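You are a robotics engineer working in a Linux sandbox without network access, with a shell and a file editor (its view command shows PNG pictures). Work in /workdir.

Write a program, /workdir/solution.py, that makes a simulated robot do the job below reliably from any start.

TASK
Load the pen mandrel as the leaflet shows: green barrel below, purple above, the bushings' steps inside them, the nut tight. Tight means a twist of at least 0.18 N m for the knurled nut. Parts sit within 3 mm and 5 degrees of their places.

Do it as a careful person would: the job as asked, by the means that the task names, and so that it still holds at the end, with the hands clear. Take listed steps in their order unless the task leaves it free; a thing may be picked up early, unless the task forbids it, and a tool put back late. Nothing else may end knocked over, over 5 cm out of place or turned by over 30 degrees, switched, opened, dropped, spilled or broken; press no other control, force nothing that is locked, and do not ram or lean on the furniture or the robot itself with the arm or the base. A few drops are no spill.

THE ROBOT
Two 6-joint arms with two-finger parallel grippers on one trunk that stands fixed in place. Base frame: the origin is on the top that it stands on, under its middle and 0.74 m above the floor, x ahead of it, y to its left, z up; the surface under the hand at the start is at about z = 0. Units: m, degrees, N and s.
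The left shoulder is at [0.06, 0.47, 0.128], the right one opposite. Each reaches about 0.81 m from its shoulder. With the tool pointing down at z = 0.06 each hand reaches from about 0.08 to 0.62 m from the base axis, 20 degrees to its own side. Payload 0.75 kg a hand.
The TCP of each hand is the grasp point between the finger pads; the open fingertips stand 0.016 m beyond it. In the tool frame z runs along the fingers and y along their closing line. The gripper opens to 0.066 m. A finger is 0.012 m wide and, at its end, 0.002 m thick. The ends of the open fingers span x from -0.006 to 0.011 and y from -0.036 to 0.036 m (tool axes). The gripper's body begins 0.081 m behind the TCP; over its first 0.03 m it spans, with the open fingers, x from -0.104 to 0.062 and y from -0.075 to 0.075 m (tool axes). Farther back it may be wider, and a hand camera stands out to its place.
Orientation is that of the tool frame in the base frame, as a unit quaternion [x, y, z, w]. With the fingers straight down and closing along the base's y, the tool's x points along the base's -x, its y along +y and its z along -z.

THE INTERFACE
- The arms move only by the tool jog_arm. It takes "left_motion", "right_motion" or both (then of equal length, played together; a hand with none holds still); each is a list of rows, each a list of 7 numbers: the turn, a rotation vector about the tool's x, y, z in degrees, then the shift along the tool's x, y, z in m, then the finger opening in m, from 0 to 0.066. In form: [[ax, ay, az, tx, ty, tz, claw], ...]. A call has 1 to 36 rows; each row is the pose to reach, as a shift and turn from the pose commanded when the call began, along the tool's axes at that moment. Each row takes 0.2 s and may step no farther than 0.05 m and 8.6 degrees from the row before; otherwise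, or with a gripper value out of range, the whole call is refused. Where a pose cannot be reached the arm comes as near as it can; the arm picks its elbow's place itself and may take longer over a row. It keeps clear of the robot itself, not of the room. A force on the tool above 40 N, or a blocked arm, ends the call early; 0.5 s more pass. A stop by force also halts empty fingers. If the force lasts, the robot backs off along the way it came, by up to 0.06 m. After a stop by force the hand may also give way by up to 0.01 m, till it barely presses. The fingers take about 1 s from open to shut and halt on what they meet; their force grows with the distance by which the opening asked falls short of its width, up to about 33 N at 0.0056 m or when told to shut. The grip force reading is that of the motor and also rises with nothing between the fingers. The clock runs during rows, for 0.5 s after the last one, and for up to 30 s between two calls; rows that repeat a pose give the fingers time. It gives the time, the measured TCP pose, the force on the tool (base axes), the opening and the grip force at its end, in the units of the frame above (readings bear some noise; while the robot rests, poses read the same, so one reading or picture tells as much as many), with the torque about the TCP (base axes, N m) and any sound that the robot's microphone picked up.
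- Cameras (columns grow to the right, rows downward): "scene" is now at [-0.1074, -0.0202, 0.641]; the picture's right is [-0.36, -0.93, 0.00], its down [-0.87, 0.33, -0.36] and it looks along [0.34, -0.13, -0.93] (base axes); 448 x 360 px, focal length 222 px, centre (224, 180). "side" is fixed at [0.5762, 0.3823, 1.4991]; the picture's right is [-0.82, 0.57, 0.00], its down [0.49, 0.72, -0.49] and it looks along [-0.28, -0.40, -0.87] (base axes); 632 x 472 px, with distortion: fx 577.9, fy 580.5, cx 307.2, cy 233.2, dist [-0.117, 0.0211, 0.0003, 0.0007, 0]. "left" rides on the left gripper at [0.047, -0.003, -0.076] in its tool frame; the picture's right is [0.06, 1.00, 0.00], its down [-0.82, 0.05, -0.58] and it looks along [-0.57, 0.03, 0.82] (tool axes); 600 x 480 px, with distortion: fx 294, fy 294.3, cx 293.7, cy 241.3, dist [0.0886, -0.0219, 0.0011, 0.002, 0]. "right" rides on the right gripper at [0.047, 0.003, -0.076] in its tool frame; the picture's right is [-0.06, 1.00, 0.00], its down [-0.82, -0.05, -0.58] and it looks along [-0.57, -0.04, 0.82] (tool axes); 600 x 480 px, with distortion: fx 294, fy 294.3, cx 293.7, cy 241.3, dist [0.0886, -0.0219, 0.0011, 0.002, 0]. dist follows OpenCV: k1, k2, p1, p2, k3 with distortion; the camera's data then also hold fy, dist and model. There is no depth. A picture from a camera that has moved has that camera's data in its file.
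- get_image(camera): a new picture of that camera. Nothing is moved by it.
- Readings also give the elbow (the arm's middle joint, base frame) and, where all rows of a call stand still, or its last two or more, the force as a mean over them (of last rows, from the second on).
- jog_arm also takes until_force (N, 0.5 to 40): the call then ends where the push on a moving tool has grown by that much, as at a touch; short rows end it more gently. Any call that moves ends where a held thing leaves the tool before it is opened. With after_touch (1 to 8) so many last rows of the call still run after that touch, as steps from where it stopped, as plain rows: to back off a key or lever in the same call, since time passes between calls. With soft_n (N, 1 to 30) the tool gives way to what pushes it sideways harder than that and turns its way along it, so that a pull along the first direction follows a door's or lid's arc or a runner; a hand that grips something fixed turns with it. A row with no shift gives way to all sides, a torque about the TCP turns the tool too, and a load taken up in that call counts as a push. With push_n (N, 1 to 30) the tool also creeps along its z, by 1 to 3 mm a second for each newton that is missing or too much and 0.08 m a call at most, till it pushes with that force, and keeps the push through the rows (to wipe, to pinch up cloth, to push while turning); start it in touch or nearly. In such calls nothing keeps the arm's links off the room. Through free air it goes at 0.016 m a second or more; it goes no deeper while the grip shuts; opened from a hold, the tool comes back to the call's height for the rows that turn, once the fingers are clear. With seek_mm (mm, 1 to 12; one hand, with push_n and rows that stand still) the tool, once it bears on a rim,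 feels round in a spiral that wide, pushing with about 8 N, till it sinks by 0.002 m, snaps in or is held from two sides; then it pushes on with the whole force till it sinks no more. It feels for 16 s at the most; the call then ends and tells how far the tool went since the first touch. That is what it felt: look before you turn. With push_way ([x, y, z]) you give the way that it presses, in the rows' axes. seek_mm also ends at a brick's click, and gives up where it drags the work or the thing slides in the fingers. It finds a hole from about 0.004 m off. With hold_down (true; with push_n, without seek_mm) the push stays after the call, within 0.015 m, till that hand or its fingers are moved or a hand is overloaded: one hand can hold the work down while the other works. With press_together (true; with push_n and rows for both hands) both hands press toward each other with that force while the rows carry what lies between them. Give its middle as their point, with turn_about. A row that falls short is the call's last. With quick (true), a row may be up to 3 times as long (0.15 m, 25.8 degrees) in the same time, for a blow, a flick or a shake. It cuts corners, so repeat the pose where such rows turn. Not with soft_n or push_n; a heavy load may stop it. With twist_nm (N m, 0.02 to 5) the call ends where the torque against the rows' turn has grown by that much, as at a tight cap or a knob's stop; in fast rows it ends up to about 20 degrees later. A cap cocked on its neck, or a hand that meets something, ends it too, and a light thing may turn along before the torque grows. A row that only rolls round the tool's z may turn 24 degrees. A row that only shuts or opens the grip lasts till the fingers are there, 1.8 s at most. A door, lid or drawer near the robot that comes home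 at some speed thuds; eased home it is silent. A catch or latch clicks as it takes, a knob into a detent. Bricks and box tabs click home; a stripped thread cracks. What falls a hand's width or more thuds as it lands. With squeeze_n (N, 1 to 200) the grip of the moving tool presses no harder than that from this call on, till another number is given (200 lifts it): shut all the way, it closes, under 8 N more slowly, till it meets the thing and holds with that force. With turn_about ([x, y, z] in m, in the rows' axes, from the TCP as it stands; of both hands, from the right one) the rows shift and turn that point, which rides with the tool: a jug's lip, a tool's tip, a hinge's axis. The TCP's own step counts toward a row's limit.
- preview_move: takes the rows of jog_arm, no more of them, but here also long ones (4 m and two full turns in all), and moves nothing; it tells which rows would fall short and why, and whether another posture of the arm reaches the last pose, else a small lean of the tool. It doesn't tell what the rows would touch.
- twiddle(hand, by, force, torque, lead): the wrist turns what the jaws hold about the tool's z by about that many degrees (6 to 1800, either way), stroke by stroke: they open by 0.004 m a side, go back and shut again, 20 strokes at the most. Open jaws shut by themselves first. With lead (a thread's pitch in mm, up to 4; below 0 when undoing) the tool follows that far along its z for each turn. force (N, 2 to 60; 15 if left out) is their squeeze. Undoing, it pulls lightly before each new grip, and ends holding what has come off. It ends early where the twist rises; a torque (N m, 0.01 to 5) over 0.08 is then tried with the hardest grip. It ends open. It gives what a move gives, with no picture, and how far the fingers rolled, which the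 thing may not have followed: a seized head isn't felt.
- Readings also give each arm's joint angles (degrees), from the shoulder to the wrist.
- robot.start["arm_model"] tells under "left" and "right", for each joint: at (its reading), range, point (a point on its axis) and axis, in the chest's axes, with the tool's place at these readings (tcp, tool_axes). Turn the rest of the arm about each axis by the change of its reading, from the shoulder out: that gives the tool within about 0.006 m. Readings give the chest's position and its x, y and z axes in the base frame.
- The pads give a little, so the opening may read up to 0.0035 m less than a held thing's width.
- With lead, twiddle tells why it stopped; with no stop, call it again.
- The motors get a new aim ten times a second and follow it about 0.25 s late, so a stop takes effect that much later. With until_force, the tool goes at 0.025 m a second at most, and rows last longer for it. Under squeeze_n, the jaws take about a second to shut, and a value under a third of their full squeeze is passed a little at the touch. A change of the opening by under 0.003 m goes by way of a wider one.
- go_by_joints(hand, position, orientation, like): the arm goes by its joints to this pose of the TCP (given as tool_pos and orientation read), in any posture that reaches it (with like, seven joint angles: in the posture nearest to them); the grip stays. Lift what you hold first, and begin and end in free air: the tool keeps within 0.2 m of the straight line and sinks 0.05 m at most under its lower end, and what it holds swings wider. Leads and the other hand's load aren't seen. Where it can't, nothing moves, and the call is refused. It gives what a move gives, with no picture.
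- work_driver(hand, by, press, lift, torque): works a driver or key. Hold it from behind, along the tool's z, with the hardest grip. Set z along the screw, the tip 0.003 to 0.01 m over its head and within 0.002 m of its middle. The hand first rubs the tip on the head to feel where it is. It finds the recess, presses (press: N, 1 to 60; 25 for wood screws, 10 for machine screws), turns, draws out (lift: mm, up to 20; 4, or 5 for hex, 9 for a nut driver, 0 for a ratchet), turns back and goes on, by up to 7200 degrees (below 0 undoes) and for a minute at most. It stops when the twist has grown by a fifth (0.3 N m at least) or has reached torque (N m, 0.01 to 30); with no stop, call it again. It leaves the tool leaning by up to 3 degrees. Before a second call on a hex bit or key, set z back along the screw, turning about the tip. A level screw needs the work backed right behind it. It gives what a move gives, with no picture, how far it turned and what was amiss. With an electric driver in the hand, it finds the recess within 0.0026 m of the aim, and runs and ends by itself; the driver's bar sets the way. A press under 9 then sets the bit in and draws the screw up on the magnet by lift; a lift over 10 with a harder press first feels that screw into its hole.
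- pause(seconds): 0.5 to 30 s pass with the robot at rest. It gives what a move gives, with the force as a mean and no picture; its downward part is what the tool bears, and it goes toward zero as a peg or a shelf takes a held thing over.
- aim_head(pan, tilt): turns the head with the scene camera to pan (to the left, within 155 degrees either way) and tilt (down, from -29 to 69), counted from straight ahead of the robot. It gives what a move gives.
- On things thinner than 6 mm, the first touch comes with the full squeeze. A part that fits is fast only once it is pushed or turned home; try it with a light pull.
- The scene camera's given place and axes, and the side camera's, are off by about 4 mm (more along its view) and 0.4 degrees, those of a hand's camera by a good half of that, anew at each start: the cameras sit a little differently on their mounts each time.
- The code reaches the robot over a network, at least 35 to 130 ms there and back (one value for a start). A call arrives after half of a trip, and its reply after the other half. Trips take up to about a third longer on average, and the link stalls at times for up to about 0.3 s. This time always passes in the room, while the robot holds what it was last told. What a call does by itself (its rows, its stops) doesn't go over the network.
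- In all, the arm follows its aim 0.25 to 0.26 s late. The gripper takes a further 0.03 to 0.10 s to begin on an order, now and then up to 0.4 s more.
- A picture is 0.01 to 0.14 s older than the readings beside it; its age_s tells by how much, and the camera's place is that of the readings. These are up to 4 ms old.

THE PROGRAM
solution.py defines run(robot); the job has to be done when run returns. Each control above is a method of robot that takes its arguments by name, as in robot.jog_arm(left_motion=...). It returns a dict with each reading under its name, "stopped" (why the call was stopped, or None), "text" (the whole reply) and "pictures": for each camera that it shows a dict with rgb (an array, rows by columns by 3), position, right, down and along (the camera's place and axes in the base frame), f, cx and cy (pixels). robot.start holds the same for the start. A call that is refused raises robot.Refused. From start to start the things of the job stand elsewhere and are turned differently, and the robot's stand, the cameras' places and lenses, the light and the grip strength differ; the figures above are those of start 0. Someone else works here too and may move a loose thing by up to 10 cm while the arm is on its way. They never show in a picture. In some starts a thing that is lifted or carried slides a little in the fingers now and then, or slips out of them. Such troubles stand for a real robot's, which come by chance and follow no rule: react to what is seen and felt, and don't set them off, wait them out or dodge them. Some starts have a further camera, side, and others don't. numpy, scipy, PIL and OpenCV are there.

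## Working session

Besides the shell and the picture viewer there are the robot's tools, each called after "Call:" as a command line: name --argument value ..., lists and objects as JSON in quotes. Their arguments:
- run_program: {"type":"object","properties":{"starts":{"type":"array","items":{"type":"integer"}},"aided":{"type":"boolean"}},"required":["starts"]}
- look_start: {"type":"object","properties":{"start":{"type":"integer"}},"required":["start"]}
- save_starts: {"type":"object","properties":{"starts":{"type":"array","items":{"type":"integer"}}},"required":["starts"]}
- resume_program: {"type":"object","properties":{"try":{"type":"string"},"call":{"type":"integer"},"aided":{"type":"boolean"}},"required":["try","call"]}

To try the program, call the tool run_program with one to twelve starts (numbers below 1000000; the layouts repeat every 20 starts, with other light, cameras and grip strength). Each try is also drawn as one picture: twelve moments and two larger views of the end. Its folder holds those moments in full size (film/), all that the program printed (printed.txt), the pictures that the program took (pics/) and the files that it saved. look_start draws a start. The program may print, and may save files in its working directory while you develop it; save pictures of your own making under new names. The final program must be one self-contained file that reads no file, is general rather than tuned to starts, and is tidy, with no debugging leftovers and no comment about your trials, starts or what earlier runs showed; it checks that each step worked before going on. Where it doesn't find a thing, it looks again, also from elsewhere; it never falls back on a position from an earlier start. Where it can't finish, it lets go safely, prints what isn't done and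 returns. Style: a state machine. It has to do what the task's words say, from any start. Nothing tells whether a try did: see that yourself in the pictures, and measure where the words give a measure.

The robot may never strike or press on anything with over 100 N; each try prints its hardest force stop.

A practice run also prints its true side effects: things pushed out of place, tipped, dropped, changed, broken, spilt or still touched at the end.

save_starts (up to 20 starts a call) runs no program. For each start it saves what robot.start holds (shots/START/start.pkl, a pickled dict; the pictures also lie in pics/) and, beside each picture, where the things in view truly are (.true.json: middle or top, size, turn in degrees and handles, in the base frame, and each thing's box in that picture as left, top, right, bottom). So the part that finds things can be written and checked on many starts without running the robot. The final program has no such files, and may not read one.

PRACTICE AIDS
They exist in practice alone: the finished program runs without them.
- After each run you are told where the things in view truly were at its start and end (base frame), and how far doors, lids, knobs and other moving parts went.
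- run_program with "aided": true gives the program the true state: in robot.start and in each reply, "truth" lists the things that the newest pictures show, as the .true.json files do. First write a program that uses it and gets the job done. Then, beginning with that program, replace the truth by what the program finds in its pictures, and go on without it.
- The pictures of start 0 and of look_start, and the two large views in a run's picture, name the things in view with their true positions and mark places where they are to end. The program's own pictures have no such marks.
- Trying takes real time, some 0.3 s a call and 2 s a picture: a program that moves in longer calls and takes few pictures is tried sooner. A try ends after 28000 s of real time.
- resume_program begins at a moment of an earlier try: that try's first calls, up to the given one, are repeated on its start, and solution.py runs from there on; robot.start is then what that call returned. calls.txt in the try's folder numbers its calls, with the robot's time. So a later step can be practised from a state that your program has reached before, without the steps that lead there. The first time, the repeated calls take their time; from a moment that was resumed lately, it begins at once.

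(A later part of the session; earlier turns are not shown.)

```bash
cd /workdir && cat src/g_job.py
```

```text
# ---------------------------------------------------------------- the job

OVER_TIP = 0.038        # how high fingers and parts pass over the rod's tip
ELBOW_ROOM = 0.065      # and how high the elbow does
UPRIGHT_DEPTH = 0.075   # how far below the tip the upright hand may go
LEAN = 47               # the lean at which the hand passes beside the rod
LEANING_DEPTH = 0.119   # how far below the tip the leaning hand may go
FLAT_DEPTH = 0.045      # and how far the hand that leans still more
LYING_LEAN = -30        # the lean at which the hand takes a part that lies
PADS = np.array([3, 0, 7]) * MM
PAD_TIPS = np.array([2.5, 0, 11.5]) * MM
OPEN = 0.045
FULL_GRIP, RUNNING_GRIP, LIGHT_GRIP = 200, 15, 4
STROKE = 288            # how far one stroke turns the nut
SEATING_TORQUE = 0.1
TIGHT_TORQUE = 0.28     # the 0.18 N m that the nut needs, and the wrist's friction that shows in the reading
PATIENCE = 5            # how many troubles one part may give


class Job:
    """The state machine. Each state is a method that returns the next one."""

    def __init__(self, robot):
        self.robot, self.arm = robot, Arm(robot)
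        self.scene = None
        self.loose = []         # the parts that are still on the board
        self.homes = []         # the kinds and feet of the parts as they stood at first, on pegs and in sockets
        self.part = None        # the loose part that is wanted next
        self.hold = None        # the hand's swing and lean for taking it, and the point of the pads that is to meet it
        self.misses = []        # the swings and leans with which it was not got
        self.tip = None         # the rod's tip, as the hand camera last showed it from above
        self.placed = None      # the part that is on the rod but not yet on its seat
        self.strokes = 0        # how often the nut has been gripped and turned
        self.tight = False
        self.troubles = [0] * (len(ORDER) + 1)

    # What is known

    @property
    def loaded(self):
        return self.scene.loaded if self.scene else 0

    @property
    def kind(self):
        return ORDER[self.loaded]

    @property
    def yaw(self):
        """The hand's heading at the rod."""
        return self.arm.outward(self.scene.foot)

    @property
    def across(self):
        """The heading across the board, away from the robot."""
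        scene = self.scene
        return scene.yaw + 90 * np.sign((scene.board - self.arm.shoulder) @ heading(scene.yaw + 90))

    @property
    def seat(self):
        """The part that is wanted next, as it is to sit on the rod."""
        return self.scene.seats()[self.loaded]

    def held(self):
        return self.arm.held.out_of(*self.arm.pose)

    def held_lean(self):
        """The hand's lean at which the held part is upright."""
        along, _, down = self.arm.held.axis
        return np.degrees(np.arctan2(-along, -down))

    def clearance(self, pose, but=None):
        """The gap between the arm, with its hand at this pose, and the things on the board or behind it."""
        scene = self.scene
        solids = [*scene.stand()[1:], *scene.stack(), *(part.likeliest for part in self.loose if part is not but)]
        balls = [[*(solid.foot + solid.axis * height), solid.body.radius] for solid in solids
                 for height in np.arange(solid.body.length - 5 * MM, 0, -8 * MM)]
        balls += [[*(scene.foot + heading(yaw) * (DISC.radius - 0.011) + 0.011 * UP), 0.011]
                  for yaw in range(0, 360, 10)]
        for kind, foot in self.homes:
            if kind.socketed and not (but and apart(foot, but.likeliest.foot) < 5 * MM):
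                balls += [[*(foot + heading(scene.yaw + yaw) * 0.012), 7 * MM] for yaw in range(45, 360, 90)]
        behind, huge = heading(self.across), 10.0
        balls += [[*(scene.board + behind * (BOARD_WIDTH / 2 + 0.05) + huge * unit(behind - UP / 2)), huge]]
        return min(self.arm.gap(pose, np.array(balls)), self.arm.elbow_height(pose) - scene.tip[2] - ELBOW_ROOM)

    def is_free(self, pose):
        """Whether the empty hand can go straight to a pose."""
        arm = self.arm
        return (not arm.held and all(self.clearance(step) > 0.025 for step in arm.path([pose], 0.02))
                and arm.in_reach(pose))

    # Moving

    def passing_height(self, axes):
        """The height at which a tool with these axes, and what it holds, passes over the rod's tip."""
        corners = [[0, 0, 0.016], [0.075, 0, -0.06], *([self.arm.held.foot] if self.arm.held else [])]
        return self.scene.tip[2] + OVER_TIP - (corners @ axes[2]).min()

    def route(self, pose):
        """The poses that lead up, over the rod's tip and down to this one."""
        arm = self.arm
        height = max(self.passing_height(axes) for axes in (arm.axes, pose[1], tool_axes(0)))
        ends = []
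        for position, axes in (arm.pose, pose):
            yaw = arm.outward(position)
            over = at_height(arm.shoulder + heading(yaw) * np.clip(apart(position, arm.shoulder), 0.17, 0.4), height)
            clear = position + (over - position) * [0.3, 0.3, 0]
            aloft = tool_axes(bearing(axes[:, 1]) - 90) if axes[2, 0] > 0 else axes
            unwound = [(over, tool_axes(yaw))] if angle(axes[:, 1], heading(yaw + 90)) > 45 else []
            ends.append([(at_height(position, max(position[2], 0.05)), axes),
                         (at_height(clear, max(position[2], 0.12)), axes), (over, aloft), *unwound])
        return [*ends[0], *reversed(ends[1]), pose]

    def go(self, pose, direct=False):
        if not self.arm.move(*([pose] if direct else self.route(pose))):
            raise Trouble("the hand did not get where it was sent")

    def over_rod(self, turn_by=0, back=0.0):
        yaw = self.yaw + turn_by
        axes = tool_axes(yaw)
        return at_height(self.scene.foot - heading(yaw) * back, self.passing_height(axes)), axes

    def beside_rod(self, height=0.16):
        return at_height(self.scene.foot - heading(self.yaw) * 0.05, height), tool_axes(self.yaw, LEAN)

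    def carrying(self, foot, lean=None):
        """The pose that holds the part's foot at this point; the part is upright unless a lean is given."""
        axes = tool_axes(self.yaw, self.held_lean() if lean is None else lean)
        return foot - axes @ self.arm.held.foot, axes

    def down_to(self, foot):
        """Lowers the held part till its foot is at this point or it bears on something. Gives what is left."""
        for _ in range(2):
            if self.arm.move(self.carrying(foot), pace=0.005, until_force=18):
                break
        return self.held().foot[2] - foot[2]

    def feel_in(self, spread):
        """Rubs the held part round on what it bears on, till it sinks in."""
        self.arm.stay(2, push_n=8, seek_mm=spread, push_way=(-UP @ self.arm.axes).tolist())
        self.arm.lag = np.zeros(6)

    def lean_to(self, lean):
        """Swings the hand about the held part, which stays on the rod and turns between the pads."""
        arm, held = self.arm, self.arm.held
        grip = (PADS - held.foot) @ held.axis
        pads, centre = held.foot + grip * held.axis, self.tip - 0.05 * UP
        self.down_to(centre - grip * UP)
        arm.stay(3, squeeze_n=LIGHT_GRIP)
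        slack = np.degrees(2 * (held.body.bore - SHAFT.radius) / held.body.length) * np.sign(lean - self.held_lean())
        leans = np.linspace(self.held_lean(), lean + slack, int(abs(lean - self.held_lean()) / 3) + 3)
        for part in np.array_split([*leans[1:], lean + slack / 2, lean], 3):
            if not arm.follow([(centre - tool_axes(self.yaw, to) @ pads, tool_axes(self.yaw, to)) for to in part]):
                raise Trouble("the hand could not lean over")
        arm.stay(3, squeeze_n=FULL_GRIP)
        axes = tool_axes(self.yaw, lean)
        arm.held = Solid(held.body, centre - grip * UP).into(centre - axes @ pads, axes)

    def let_go(self):
        """Opens the fingers and takes the hand off the rod."""
        arm = self.arm
        arm.held = None
        arm.grip(OPEN)
        if angle(arm.axes[:, 2], -UP) > LEAN - 10:
            self.go(self.beside_rod(arm.position[2] + 0.015), direct=True)
        else:
            self.go((at_height(arm.position, self.over_rod()[0][2]), arm.axes), direct=True)

    # Looking

    def look(self):
        picture = self.arm.picture()
        picture.balance(self.scene.board_points())
        return picture

    def board_views(self, swing=0, height=0.17):
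        """Poses from which the hand camera looks over the board, two on either side of the mandrel."""
        for along in (0.19, 0.12, -0.12, -0.19):
            point = self.scene.board + heading(self.across + 90) * along - heading(self.across) * 0.005
            yield at_height(point, height), tool_axes(self.across + swing)

    def close_views(self, point):
        """Poses from which the hand camera looks at a point from close by and from several sides."""
        for swing in (-50, 0, 50):
            yield at_height(point, point[2] + 0.07), tool_axes(self.arm.outward(point) + swing)

    def tour(self, poses):
        """Pictures from those of the poses that can be reached."""
        if not self.arm.held:
            self.arm.claw = self.arm.WIDE
        for pose in poses:
            if self.clearance(pose) > 0.01 and self.arm.in_reach(*self.route(pose)):
                self.go(pose, direct=self.is_free(pose))
                yield self.look()

    def sight_rod(self, picture, hidden_by=()):
        """Lays the stand and what is on it over the picture. Gives the twist about the tip that this takes."""
        scene = self.scene
        stand = scene.stand_edges(picture.eye, hidden_by)
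        edges = np.vstack([stand, *scene.stack_edges(picture.eye, hidden_by)])
        ways = np.vstack([shifts_along(*np.diag([2, 2, 0.7]) * MM), turns_about(*np.diag([0.5, 0.5, 0.01]))])
        start = climb(lambda trials, width: picture.support(moved(edges, trials @ ways, scene.tip), width),
                      np.full(6, 1.2), (4, 3, 2.5, 2, 1.5, 1.2, 1))
        by = refine(picture, edges, scene.tip, ways, start)
        fit = max(picture.agreement(moved(rows, by, scene.tip)) for rows in (stand, edges))
        if fit < 0.45 or np.linalg.norm(by[3:]) > 6 * MM:
            raise Moved("the mandrel is not where it was")
        return by

    def view_stack(self):
        """A picture of the mandrel from the side, with its camera placed by the stand."""
        pose = self.beside_rod(max(0.16, self.seat.foot[2] - 0.04))
        self.go(pose, direct=angle(self.arm.axes[:, 2], pose[1][:, 2]) < 10)
        picture = self.look()
        by = self.sight_rod(picture)
        back = turn(-by[:3])
        picture.eye = self.scene.tip + back @ (picture.eye - self.scene.tip - by[3:])
        picture.axes = back @ picture.axes
        return picture

    def rise(self, picture):
        """How far the part that is wanted next sits above its seat; None if it isn't on the rod."""
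        solid = self.seat
        edges = outline(self.kind, solid, picture.eye, [self.scene.stand()[2]])
        play = solid.body.bore - SHAFT.radius
        trials = np.array([[*(heading(self.yaw + 90)[:2] * side), lift] for side in np.linspace(-play, play, 9)
                           for lift in np.arange(-4, 16, 0.25) * MM])
        level = np.abs(edges[:, 5]) < 0.5
        merit = sum(picture.support(shifted(edges[which], trials)) for which in (level, ~level)) / 2
        return trials[merit.argmax(), 2] if merit.max() > 0.35 else None

    # The states that find things

    def find_mandrel(self):
        """Finds the board and the stand with the head's camera."""
        for head in (None, (-40, 65), (-70, 60), (0, 60), (-30, 45), (30, 60)):
            if head:
                self.robot.aim_head(pan=head[0], tilt=head[1])
            scene = find_scene(Picture(self.robot.get_image(camera="scene")["pictures"]["scene"]))
            if scene:
                scene.loaded, self.scene = self.loaded, scene
                return self.survey
        raise Moved("the mandrel is not to be seen")

    def survey(self):
        """Corrects the arm's readings against pictures of the stand and the board, and finds the parts in them."""
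        arm, pictures = self.arm, []
        fingers = arm.held or arm.find_fingers(arm.picture())
        for picture in self.tour([self.over_rod(), self.over_rod(80), self.over_rod(-70, 0.02), self.beside_rod(),
                                  *self.board_views()]):
            if not fingers:
                fingers = arm.find_fingers(arm.picture())
                arm.place(picture, arm.errors)
            pictures.append(picture)
            doubt = 2 if len(pictures) == 1 else 1
            align(picture, self.scene.edges, doubt * np.repeat([np.radians(1.5), 4 * MM], 3))
            calibrate(arm, self.scene, pictures)
        fits = [picture.agreement(self.scene.edges(picture.eye)) for picture in pictures]
        if not fingers or len(fits) < 3 or np.median(fits) < 0.45:
            raise Moved("the pictures do not agree with the arm's readings")
        self.tip = self.scene.tip
        self.loose = find_parts(pictures, self.scene, set(ORDER[self.loaded:]))
        self.homes = [(kind, part.solid[kind].foot) for kind, part in assign(self.loose, ORDER[self.loaded:])]
        return self.carry if arm.held else self.take_stock if any(self.troubles) else self.choose

    def search(self):
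        """Looks over the board anew, each time also from elsewhere, for the parts that are still loose."""
        swing = (135, 90, -90, 45, -45)[self.troubles[self.loaded] % 5]
        pictures = list(self.tour([self.over_rod(-70, 0.02), self.over_rod(80), *self.board_views(),
                                   *reversed(list(self.board_views(swing, 0.2)))]))
        kinds = set(ORDER[self.loaded:])
        self.loose = find_parts(pictures, self.scene, kinds)
        if self.kind is not NUT:
            plain = [part.likeliest.middle for part in self.loose if max(part.merit.values()) > 0.6]
            strays = [point for point in lying_spots(pictures, self.scene, self.kind)
                      if all(apart(point, middle) > 0.02 for middle in plain)]
            pictures += self.tour(pose for point in strays[:4] for pose in self.close_views(point))
            self.loose = find_parts(pictures, self.scene, kinds, fallen=self.kind)
        for part in self.loose:
            for kind, foot in self.homes:
                if kind in part.solid and apart(part.solid[kind].foot, foot) < 5 * MM:
                    part.merit[kind] += 0.2
        return self.choose

    def pick_out(self):
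        parts = [part for kind, part in assign(self.loose, ORDER[self.loaded:]) if kind is self.kind]
        if not parts:
            raise Trouble(f"no {self.kind.name} is to be had")
        return min(parts, key=lambda part: apart(part.likeliest.foot, self.arm.shoulder))

    def choose(self):
< truncated lines 294-314 >
...s not NUT, 1, 1] + [edge * MM, 0, 0]
            yield abs(swing) / 8 + abs(lean) / 4 + edge + 15 * (lean > 0), (swing, lean, pads)

    def lying_holds(self, solid):
        """The ways to take a part that lies, each with a cost. The best let the hand set it up by leaning over."""
        for swing, lean, share in product((0, 180), (LYING_LEAN, -15, 0, 15), (0, -0.25, 0.25)):
            sets_up = lean == LYING_LEAN and (swing == 0 or self.kind.reversible)
            twisting = angle(heading(bearing(solid.axis) + swing), heading(self.arm.outward(solid.middle)))
            pads = PAD_TIPS + share * solid.body.length * tool_axes(0, lean)[0]
            yield twisting / 30 + 15 * (not sets_up) + 12 * abs(share), (swing, lean, pads)

    def choose_hold(self):
        """Finds a hold that is in reach, and as cheap and as clear of everything as may be. Tells if there is one."""
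        solid, options = self.part.solid[self.kind], []
        self.arm.claw = 2 * solid.body.radius + 0.011 if solid.lies else OPEN
        for cost, self.hold in self.lying_holds(solid) if solid.lies else self.standing_holds():
            gap = min(self.clearance(self.grasp(lift), self.part) for lift in (0, 0.05, 0.12))
            if gap > (-2 * MM if solid.lies else 4 * MM):
                options.append((cost + max(0.0, 0.015 - gap) / MM + 20 * self.misses.count(self.hold[:2]), self.hold))
        for margin in (3 * MM, 0.0):
            for _, self.hold in sorted(options, key=lambda option: option[0]):
                position, axes = self.grasp()
                if self.arm.in_reach(*self.route((position - heading(self.arm.outward(position)) * margin, axes))):
                    return True
        return False

    def pass_over(self, reason):
        print(f"what was taken for the {self.kind.name} {reason}")
        self.loose.remove(self.part)
        return self.choose

    def approach(self):
        """Goes over the part and makes sure of it from close by."""
        part = self.part
        if not self.choose_hold():
            return self.pass_over("is out of reach")
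        self.go(self.grasp(0.05))
        picture = self.look()
        close = {kind: locate(picture, kind, solid, 9 * MM) for kind, solid in part.solid.items()}
        if not any(is_there(*found) for found in close.values()):
            return self.pass_over("is not there")
        for kind, (solid, merit) in close.items():
            part.solid[kind], part.merit[kind] = solid, (2 * part.merit[kind] + merit) / 3
        return self.line_up if self.pick_out() is part else self.choose

    def line_up(self):
        """Chooses the hold anew from over the part, where the arm's reach is better known."""
        swing, lean, _ = self.hold
        if not self.choose_hold():
            return self.pass_over("is out of reach")
        if self.hold[:2] != (swing, lean):
            self.go(self.grasp(0.05), direct=abs(self.hold[0] - swing) <= 15)
        return self.pick_up

    def pick_up(self):
        arm, part, kind = self.arm, self.part, self.kind
        arm.move(self.grasp(0.012), pace=0.008)
        part.solid[kind], merit = locate(self.look(), kind, part.solid[kind], 5 * MM)
        if not is_there(part.solid[kind], merit + 0.05):
            raise Trouble(f"the {kind.name} is not where it was")
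        self.misses.append(self.hold[:2])
        for spare in (0.0, 2 * MM, 4 * MM):
            if arm.move(self.grasp(spare=spare)):
                break
        if arm.settle(self.grasp(spare=spare), within=1 * MM, tries=7) > 4.5 * MM:
            raise Trouble(f"the fingers do not get round the {kind.name}")
        arm.ease()
        arm.grip(0.0, squeeze_n=FULL_GRIP)
        if abs(arm.opening + 0.5 * MM - 2 * kind.body.radius) > 3.5 * MM:
            raise Trouble(f"the {kind.name} is not between the fingers")
        held = part.solid[kind].into(*arm.pose)
        arm.held = held.reversed() if kind.reversible and held.axis[0] > 0.7 else held
        arm.held.foot[1] = arm.held.axis[1] = 0
        self.loose.remove(part)
        self.placed, self.misses = None, []
        if not arm.move(raised(arm.pose, 0.02), pace=0.005):
            arm.move(self.grasp(0.02), pace=0.005)
        return self.carry

    def put_down(self):
        """Sets the held part down at the wanted part's place, and lets go."""
        arm = self.arm
        self.go(self.grasp(0.05))
        arm.move(self.grasp(0.012), self.grasp(), pace=0.005, until_force=15)
        arm.ease()
        arm.held = None
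        arm.grip(2 * self.kind.body.radius + 0.011)

    def lay_out(self):
        """Lays the held part on a free place of the board, from where it can be taken the way that sets it up."""
        arm, scene, kind, part, hold = self.arm, self.scene, self.kind, self.part, self.hold
        self.try_again(f"the {kind.name} cannot be set up")
        taken = [*(foot for _, foot in self.homes), *(other.likeliest.middle for other in self.loose)]
        points = sorted(scene.board_points(), key=lambda point: -scene.room(point, taken))[:25]
        for point, aslant in product(points, (90, -90, 40)):
            self.part = Sighting({kind: 1.0}, {kind: lying(kind, point, scene, arm.outward(point) + aslant)})
            poses = []
            for self.hold in ((0, LYING_LEAN, PAD_TIPS), hold):
                poses.append(self.grasp(spare=0.01))
            if all(self.clearance(pose) > 5 * MM and arm.in_reach(*self.route(pose)) for pose in poses):
                self.put_down()
                self.loose.append(self.part)
                return self.approach
        self.part, self.hold = part, hold
        raise Trouble(f"there is no room to turn the {kind.name}")

    def carry(self):
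        """Takes the part over the rod, and measures there where both of them are."""
        arm = self.arm
        if abs(self.held_lean()) > 100 + LYING_LEAN:
            return self.lay_out
        above = OVER_TIP if self.held_lean() < LEAN else 0.015
        self.go(self.carrying(self.scene.tip + above * UP, max(self.held_lean(), 0)))
        picture = self.look()
        solid, merit = locate_held(picture, self.held(), arm.axes, arm.position + arm.axes @ PADS)
        if merit < 0.4:
            raise Trouble(f"the {self.kind.name} is not to be seen in the fingers")
        arm.held = solid.into(*arm.pose)
        self.tip = self.scene.tip + self.sight_rod(picture, [solid])[3:] * [1, 1, 0]
        return self.start_nut if self.kind is NUT else self.thread

    # The states that load it

    def set_on_tip(self, depth, slack):
        """Lowers the held part over the rod's tip by depth, and feels for the bore if it is short by over slack."""
        over = self.carrying(self.tip + 4 * MM * UP)
        self.arm.move(raised(over, 0.015), over, pace=0.012)
        self.arm.settle(over)
        if self.down_to(self.tip - depth * UP) > slack:
            self.feel_in(4)
            foot = self.held().foot
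            if apart(foot, self.tip) > 5 * MM or foot[2] > self.tip[2] - depth + slack:
                raise Trouble(f"the {self.kind.name} does not find the rod's tip")
            self.tip = at_height(foot, self.tip[2])

    def thread(self):
        """Slips the part over the rod's tip."""
        self.set_on_tip(7 * MM, 3.5 * MM)
        deeper = self.tip - 0.018 * UP
        if self.held().foot[2] > deeper[2] and self.down_to(deeper) > 6 * MM:
            raise Trouble(f"the {self.kind.name} does not go on the rod")
        self.placed = self.held()
        return self.lower

    def lower(self):
        """Slides the part down to its seat, or as near to it as the hand may go, and lets go."""
        arm = self.arm
        seat = at_height(self.tip, self.seat.foot[2])
        depth = UPRIGHT_DEPTH if self.held_lean() < LEAN else FLAT_DEPTH
        if self.carrying(seat)[0][2] < self.tip[2] - depth - 0.01:
            self.lean_to(LEAN)
            depth = LEANING_DEPTH
        short = max(0.0, self.tip[2] - depth - self.carrying(seat)[0][2])
        if self.kind in (GREEN, PURPLE):
            self.down_to(seat + (STEP + 4 * MM) * UP)
            arm.settle(self.carrying(seat + (STEP + 4 * MM) * UP), within=0.5 * MM)
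        if self.down_to(seat + (short + 1 * MM) * UP) > 2.8 * MM and self.kind.sunk:
            self.feel_in(3)
        self.let_go()
        return self.check

    def check(self):
        """Looks from the side whether the part has reached its seat."""
        rise = self.rise(self.view_stack())
        if rise is None:
            raise Trouble(f"the {self.kind.name} is not on the rod")
        self.placed = Solid(self.kind.body, at_height(self.tip, self.seat.foot[2] + rise))
        if rise > 2.5 * MM or (self.kind is NUT and not self.tight):
            return self.reseat
        self.scene.loaded += 1
        return self.choose if self.loaded < len(ORDER) else self.finish

    def reseat(self):
        """Takes hold again of a part that is not home, and works it down."""
        arm = self.arm
        self.try_again(f"the {self.kind.name} does not go down to its seat")
        if self.kind is NUT:
            self.tight = False
            self.go(self.at_nut(0))
            return self.run_down
        axes = tool_axes(self.yaw, LEAN)
        pose = self.placed.middle - axes @ PADS, axes
        self.go((pose[0] - heading(self.yaw) * 0.035, axes), direct=True)
        arm.move(pose, pace=0.01)
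        arm.settle(pose)
        arm.grip(0.0, squeeze_n=FULL_GRIP)
        arm.held = self.placed.into(*pose)
        self.feel_in(3)
        self.let_go()
        return self.check

    # The states that screw the nut on

    def at_nut(self, swing, ahead=0.0):
        yaw = self.yaw + swing
        return self.placed.foot + 0.019 * UP + ahead * heading(yaw), tool_axes(yaw)

    def take_nut(self, squeeze, ahead=0.0):
        """Winds the wrist back, centres the hand on the nut by pictures from two sides, and grips it."""
        arm, nut = self.arm, self.placed
        self.strokes += 1
        if self.strokes > 18:
            raise Trouble("the nut does not get tight")
        arm.move(self.at_nut(-20))
        for swing in (60, 150):
            arm.move(self.at_nut(swing))
            arm.settle(self.at_nut(swing), tries=2)
            seen, merit = locate(self.look(), NUT, nut, 6 * MM)
            if merit < 0.4:
                raise Trouble("the nut is not on the rod's tip")
            closing = heading(self.yaw + swing + 90)
            nut.foot = nut.foot + closing * ((seen.foot - nut.foot) @ closing)
        arm.settle(self.at_nut(150, ahead), within=0.4 * MM)
        arm.grip(0.0, squeeze_n=squeeze)
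        if abs(arm.opening + 2 * MM - 2 * NUT.body.radius) > 4 * MM:
            raise Trouble("the nut is not between the fingers")

    def start_nut(self):
        """Sets the nut on the rod's tip and gives it its first turn."""
        arm = self.arm
        self.set_on_tip(3 * MM, 2.7 * MM)
        position, axes = arm.pose
        spins = turn(-np.radians(np.arange(5, 121, 5))[:, None] * UP)
        arm.follow([(self.tip + spin @ (position - self.tip), spin @ axes) for spin in spins])
        self.placed, arm.held = Solid(NUT.body, self.tip - 2 * MM * UP), None
        arm.grip(OPEN)
        return self.run_down

    def run_down(self):
        """Turns the nut by one stroke, with a grip that slips before the stand would turn."""
        arm, nut = self.arm, self.placed
        self.take_nut(RUNNING_GRIP)
        free = arm.roll(STROKE, 36, twist_nm=SEATING_TORQUE)
        arm.grip(OPEN)
        lowest = self.seat.foot[2] - 2 * MM
        nut.foot[2] = max(lowest, nut.foot[2] - free * THREAD_PITCH * STROKE / 360)
        return self.run_down if free and nut.foot[2] > lowest else self.tighten

    def tighten(self):
        """Turns the nut slowly with the hardest grip, till the wrist feels the twist that makes it tight."""
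        arm = self.arm
        self.take_nut(FULL_GRIP, PADS[0])
        torques = []
        while len(torques) < 12 and not self.tight:
            arm.roll(2, 2)
            torques.append(arm.torque[2])
            self.tight = sum(torque > TIGHT_TORQUE for torque in torques) > 1
        arm.grip(OPEN)
        if not self.tight:
            return self.tighten if max(torques) > 1.5 * SEATING_TORQUE else self.run_down
        self.scene.foot = self.scene.foot + (self.placed.foot - self.tip) * [1, 1, 0]
        self.tip = at_height(self.placed.foot, self.tip[2])
        self.let_go()
        return self.check

    def finish(self):
        self.go(self.over_rod(0, 0.1))
        return self.report

    def report(self):
        if self.loaded < len(ORDER):
            print("Not done:", ", ".join(kind.name for kind in ORDER[self.loaded:]))
        return None

    # The states that deal with troubles

    def try_again(self, complaint):
        """Counts a further try at the part that is wanted next, and complains if there have been too many."""
        self.troubles[self.loaded] += 1
        if self.troubles[self.loaded] > PATIENCE:
            raise Trouble(complaint)

    def after(self, trouble):
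        """The state that follows a trouble."""
        print(trouble)
        self.troubles[self.loaded] += 1
        if isinstance(trouble, Lost):
            self.arm.held = None
        if self.troubles[self.loaded] > PATIENCE:
            return self.give_up if self.troubles[self.loaded] < PATIENCE + 4 else self.report
        return self.back_off if isinstance(trouble, Moved) else self.recover

    def get_clear(self):
        """Lets go of a part that is on the rod, and lifts the hand."""
        arm = self.arm
        if not arm.claw and (self.placed or not arm.held):
            arm.held = None
            arm.grip(min(arm.opening + 0.012, OPEN))
        if self.scene:
            arm.move(*self.route(arm.pose)[:3], pace=0.02)
        if not arm.held:
            arm.grip(OPEN)

    def recover(self):
        self.get_clear()
        return self.carry if self.arm.held else self.take_stock

    def back_off(self):
        """Takes the arm out of the head's view, to find the mandrel anew."""
        self.get_clear()
        self.arm.move((at_height(self.arm.shoulder + heading(0) * 0.3, 0.32), tool_axes(0)))
        return self.find_mandrel

    def take_stock(self):
        """Looks whether the part that was wanted last is on the rod."""
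        if self.loaded == len(ORDER):
            return self.finish
        return self.search if self.rise(self.view_stack()) is None else self.check

    def give_up(self):
        """Leaves a held part on the rod or where it was taken from, and lifts the hand."""
        if self.arm.held and not self.placed:
            self.put_down()
        self.get_clear()
        return self.report


def run(robot):
    job = Job(robot)
    state = job.find_mandrel
    while state:
        try:
            state = state()
        except (Trouble, robot.Refused) as trouble:
            state = job.after(trouble)
```

```bash
cd /workdir && sed -n 290,318p src/g_job.py; cat src/d_arm.py
```

```text
            raise Trouble(f"no {self.kind.name} is to be had")
        return min(parts, key=lambda part: apart(part.likeliest.foot, self.arm.shoulder))

    def choose(self):
        self.part = self.pick_out()
        return self.approach

    # The states that fetch a part

    def grasp(self, lift=0.0, spare=0.0):
        """The pose for taking the wanted part, or one that is so far above it, or so much farther from the arm."""
        solid, (swing, lean, pads) = self.part.solid[self.kind], self.hold
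        outward = self.arm.outward(solid.middle)
        yaw = (bearing(solid.axis) if solid.lies else outward) + swing
        axes = tool_axes(yaw, lean)
        height = solid.body.belly if solid.lies else self.kind.grip + 6 * MM * abs(axes[2, 0])
        aside = heading(yaw) * (heading(yaw) @ heading(outward)) * (spare + min(0.4 * lift, 6 * MM))
        return solid.foot + solid.axis * height + lift * UP + aside - axes @ pads, axes

    def standing_holds(self):
        """The ways to take a part that stands, each with a cost. Near the arm's foot the pads' edge has to do."""
        holds = [(swing, lean, 0) for swing in range(-90, 91, 10) for lean in (0, -8, -16, 12, 24)]
        holds += [(swing, lean, edge) for swing in range(-12, 13, 3) for lean in (0, -16) for edge in (0, 2, 3.5, 5)]
        for swing, lean, edge in dict.fromkeys(holds):
            pads = PADS * [self.kind is not NUT, 1, 1] + [edge * MM, 0, 0]
            yield abs(swing) / 8 + abs(lean) / 4 + edge + 15 * (lean > 0), (swing, lean, pads)

    def lying_holds(self, solid):
        """The ways to take a part that lies, each with a cost. The best let the hand set it up by leaning over."""


# ---------------------------------------------------------------- the arm

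class Trouble(Exception):
    """A step did not work."""


class Lost(Trouble):
    """The held part has left the fingers."""


class Moved(Trouble):
    """The mandrel is not where it was."""


class Arm:
    """The right arm. Its poses are the readings, corrected by what the hand camera has shown."""

    # How far each joint trails its command; for the shoulder, per metre of reach.
    PLAY = np.radians([0.2, 1.7, 0.58, 0.17, 0.25, 0.2])
    # The likely size of the errors: joint offsets, sag, the camera's tilt, the base's tilt and height.
    ERRORS = np.append(np.radians([1.5, 1.5, 2, 2, 4] + [2] * 3 + [0.4] * 3 + [0.4] * 2), 2 * MM)
    WIDE = 0.066

    def __init__(self, robot):
        self.robot = robot
        model, chest = robot.start["arm_model"]["right"], np.array(robot.start["chest position"])
        self.real = [i for i, axis in enumerate(model["axis"]) if any(axis)]
        self.home = np.radians(model["at"])[self.real]
        self.home_tool = model["tcp"] + chest, Rotation.from_matrix(np.transpose(model["tool_axes"])).as_matrix()
        self.hinges = unit(np.array(model["axis"])[self.real])
        self.pivots = np.array(model["point"])[self.real] + chest
        self.shoulder = self.pivots[1]
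        self.errors = np.zeros(len(self.ERRORS))
        self.lag = np.zeros(6)
        self.claw = self.WIDE
        self.held = None
        self.read(robot.start)
        self.mounts = []
        self.note_mount(Picture(robot.start["pictures"]["right"]))
        self.eye, self.view = self.nominal_eye, self.nominal_view

    # Kinematics

    def forward(self, joints):
        """The tool's position and axes at these joint angles, and its twist for a turn of each joint."""
        axes, shift, hinges, pivots = np.eye(3), np.zeros(3), [], []
        for hinge, pivot, step in zip(self.hinges, self.pivots, turn(self.hinges * (joints - self.home)[:, None])):
            hinges.append(axes @ hinge)
            pivots.append(axes @ pivot + shift)
            axes, shift = axes @ step, shift + axes @ (pivot - step @ pivot)
        position = axes @ self.home_tool[0] + shift
        return position, axes @ self.home_tool[1], np.hstack([hinges, np.cross(hinges, position - pivots)]).T

    @staticmethod
    def joint_steps(jacobian, by):
        weights = np.array([0.2] * 3 + [1] * 3)
        weighted = jacobian * weights[:, None]
        return np.linalg.solve(weighted.T @ weighted + 4e-5 * np.eye(6), weighted.T @ (by * weights))

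    def correction(self, joints, errors):
        """The shift and turn that take the tool from where it is read to where it is."""
        position, axes, jacobian = self.forward(joints)
        weight = -(jacobian[3:].T + np.cross(jacobian[:3].T, axes[:, 2] * -0.12))[:, 2]
        offsets = np.append(0, errors[:5])
        offsets[[1, 2, 4]] += errors[5:8] * weight[[1, 2, 4]]
        true_position, true_axes, _ = self.forward(joints + offsets)
        tilt = turn([*errors[11:13], 0])
        true_position = self.shoulder + tilt @ (true_position - self.shoulder) + errors[13] * UP
        spin = tilt @ true_axes @ axes.T
        return true_position - spin @ position, spin

    def true_pose(self, reading, errors):
        joints, position, axes = reading
        shift, spin = self.correction(joints, errors)
        return shift + spin @ position, spin @ axes

    def read(self, reply):
        self.reading = (np.radians(reply["right_joint angles"])[self.real], np.array(reply["right_tool_pos"]),
                        Rotation.from_quat(reply["right_orientation"]).as_matrix())
        self.force, self.torque = np.array(reply["right_ft_force"]), np.array(reply["right_ft_torque"])
        self.opening = reply["right_opening"]

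    @property
    def pose(self):
        return self.true_pose(self.reading, self.errors)

    @property
    def position(self):
        return self.pose[0]

    @property
    def axes(self):
        return self.pose[1]

    def outward(self, point):
        return bearing(point - self.shoulder)

    def elbow_height(self, pose):
        """How high the elbow stands with the tool at a pose."""
        elbow, wrist = self.pivots[[2, 4]]
        span = pose[0] - pose[1][:, 2] * np.linalg.norm(self.home_tool[0] - wrist) - self.shoulder
        upper, fore, reach = np.linalg.norm([elbow - self.shoulder, wrist - elbow, span], axis=1)
        bend = np.arccos(min((upper ** 2 + reach ** 2 - fore ** 2) / (2 * upper * reach), 1))
        return self.shoulder[2] + upper * np.sin(np.arcsin(span[2] / reach) + bend)

    def gap(self, pose, balls):
        """The least distance from the hand at a pose to these balls: [x, y, z, radius]."""
        jaw = (self.claw or self.opening) / 2 / MM
        boxes = np.array([[-104, 62, 75, -250, -81], [20, 75, 25, -110, -60], [-35, 30, jaw + 32, -81, -45],
                          [-24, 20, jaw + 32, -45, -20], [-15, 13, jaw + 20, -20, -2], [-8, 11, jaw + 13, -2, 7],
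                          [-4, 11, jaw + 7, 7, 16]]) * MM
        low, high = boxes[:, [0, 2, 3]] * [1, -1, 1], boxes[:, [1, 2, 4]]
        local = ((balls[:, :3] - pose[0]) @ pose[1])[:, None]
        return (np.linalg.norm(np.maximum(low - local, local - high).clip(0), axis=2) - balls[:, 3:]).min()

    # Motion

    def play(self, position):
        return self.PLAY * [1, np.linalg.norm((position - self.shoulder)[:2]), 1, 1, 1, 1]

    def plan(self, poses):
        """Rows through these poses, each leading the joints by their play; and the lead and travel at the end."""
        joints, lag, travel, last = self.reading[0], self.lag, np.zeros(6), self.pose
        jacobian = self.forward(joints)[2]
        origin, frame = twisted(*self.reading[1:], jacobian @ lag)
        rows = []
        for pose in poses:
            steps = self.joint_steps(jacobian, twist(*last, *pose))
            joints, travel, last = joints + steps, travel * (travel * steps > 0) + steps, pose
            shift, spin = self.correction(joints, self.errors)
            aim = spin.T @ (pose[0] - shift), spin.T @ pose[1]
            *reached, jacobian = self.forward(joints)
            joints = joints + self.joint_steps(jacobian, twist(*reached, *aim))
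            lag = np.clip(lag + 8 * steps, -self.play(pose[0]), self.play(pose[0]))
            position, axes = twisted(*aim, jacobian @ lag)
            rows.append([*np.degrees(rotvec(frame.T @ axes)), *(position - origin) @ frame, self.claw])
        return np.array(rows).tolist(), lag, travel

    def path(self, poses, pace, spin=6.5):
        """Poses on straight lines through the given ones, at most pace metres and spin degrees apart."""
        steps, last = [], self.pose
        for pose in poses:
            by = twist(*last, *pose)
            count = int(max(np.linalg.norm(by[3:]) / pace, np.degrees(np.linalg.norm(by[:3])) / spin)) + 1
            steps += [twisted(*last, by * (k + 1) / count) for k in range(count)]
            last = pose
        return steps

    def call(self, control, **arguments):
        """Uses a control of the robot. Tells whether it ran to its end, and keeps the reply."""
        self.reply = control(**arguments)
        self.read(self.reply)
        if self.reply["stopped"]:
            self.lag = np.zeros(6)
        if self.held and self.opening < self.held.body.radius:
            raise Lost("the part left the fingers")
        return not self.reply["stopped"] and "out of reach" not in self.reply["text"]

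    def follow(self, poses, **options):
        """Takes the tool through these poses, one to a row. Tells whether it got to the last."""
        for first in range(0, len(poses), 30):
            part = poses[first:first + 30]
            rows, lag, travel = self.plan(part)
            if not self.call(self.robot.jog_arm, right_motion=rows, **options):
                self.lag = lag * (not self.reply["stopped"])
                return False
            play = self.play(self.position)
            short = self.joint_steps(self.forward(self.reading[0])[2], twist(*self.pose, *part[-1]))
            self.lag = np.where(np.abs(travel) > 2 * play, lag, np.clip(lag + short, -play, play))
        return True

    def move(self, *poses, pace=0.035, **options):
        return self.follow(self.path(poses, pace), **options)

    def settle(self, pose, within=0.7 * MM, tries=5):
        """Nudges the tool till it is at the pose or bears on something. Gives the distance that is left."""
        for _ in range(tries):
            off = twist(*self.pose, *pose)
            if np.linalg.norm(off * [0.05, 0.05, 0.02, 1, 1, 0.5]) < within or not self.move(pose):
                break
            if np.linalg.norm(self.force) > 18:
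                break
        return np.linalg.norm(self.position - pose[0])

    def ease(self):
        """Lifts the tool till it bears on nothing."""
        for _ in range(4):
            if self.force[2] > 11:
                self.move(raised(self.pose, 1.5 * MM))

    def stay(self, rows, **options):
        return self.call(self.robot.jog_arm, right_motion=[[0, 0, 0, 0, 0, 0, self.claw]] * rows, **options)

    def roll(self, by, rows, **options):
        """Rolls the tool clockwise about its fingers. Tells whether it got all the way."""
        motion = [[0, 0, by * (row + 1) / rows, 0, 0, 0, self.claw] for row in range(rows)]
        return self.call(self.robot.jog_arm, right_motion=motion, **options)

    def grip(self, claw, **options):
        self.claw = claw
        self.stay(3, **options)

    def in_reach(self, *poses):
        rows = self.plan(self.path(poses, 0.06, 20))[0]
        return "every row is in reach" in self.robot.preview_move(right_motion=rows[-36:])["text"]

    # The hand camera

    def note_mount(self, picture):
        """Averages where the robot believes its camera to sit on the tool."""
        _, position, axes = self.reading
        self.mounts.append(((picture.eye - position) @ axes, axes.T @ picture.axes))
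        eyes, views = zip(*self.mounts)
        self.nominal_eye = np.mean(eyes, axis=0)
        self.nominal_view = Rotation.from_matrix(np.array(views)).mean().as_matrix()

    def picture(self, data=None):
        picture = Picture(data or self.robot.get_image(camera="right")["pictures"]["right"])
        self.note_mount(picture)
        axes = picture.axes @ self.nominal_view.T
        picture.reading = self.reading = self.reading[0], picture.eye - axes @ self.nominal_eye, axes
        self.place(picture, self.errors)
        self.mask_fingers(picture)
        return picture

    def place(self, picture, errors):
        """Sets a picture's camera where these errors of the arm put it."""
        position, axes = self.true_pose(picture.reading, errors)
        axes = axes @ turn(errors[8:11])
        picture.eye, picture.axes = position + axes @ self.eye, axes @ self.view

    def finger_corners(self):
        """For each finger, in the tool frame: up its inner edge, its two tip corners, up its outer edge."""
        corners = np.array([[-15.6, 4.1, -24], [-0.7, -0.1, 16], [9.6, -0.1, 16], [12.1, 14.1, -4]]) * MM
        corners[:, 1] += self.opening / 2
        return corners * [1, -1, 1], corners

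    def mask_fingers(self, picture):
        mask = np.zeros(picture.blocked.shape, np.uint8)
        width, height = picture.size
        position, axes = self.pose
        for corners, side in zip(self.finger_corners(), (0, width)):
            inner, near_tip, far_tip, _ = picture.project(position + corners @ axes.T)
            base = near_tip + (inner - near_tip) * (height - near_tip[1]) / (inner[1] - near_tip[1])
            outline = [base, near_tip, far_tip, (side, far_tip[1] + 20), (side, height)]
            cv2.fillPoly(mask, [np.round(outline).astype(np.int32)], 1)
        picture.blocked = cv2.dilate(mask, np.ones((5, 5), np.uint8)) > 0

    def find_fingers(self, picture):
        """Learns from the fingers' outline where the camera really sits. Tells if the outline fits."""
        edges = np.vstack([line(a + (b - a) * 0.1, b + (a - b) * 0.1, 14) for corners in self.finger_corners()
                           for a, b in zip(corners, corners[1:])])
        picture.eye, picture.axes, picture.blocked = self.eye, self.view, picture.blocked & False
        shift = climb(lambda trials, width: picture.support(shifted(edges, -trials), width),
                      np.full(3, 3 * MM), (6, 5, 4, 3, 2, 1.5))
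        for reach in (4, 2, 2):
            matches = picture.match(shifted(edges, -shift), reach)
            shift = least_squares(lambda x: picture.misfit(shifted(edges, -x), matches), shift,
                                  loss="cauchy", f_scale=0.4, x_scale=MM).x
        fits = picture.agreement(shifted(edges, -shift)) > 0.6
        if fits:
            self.eye = self.eye + shift
        return fits
```

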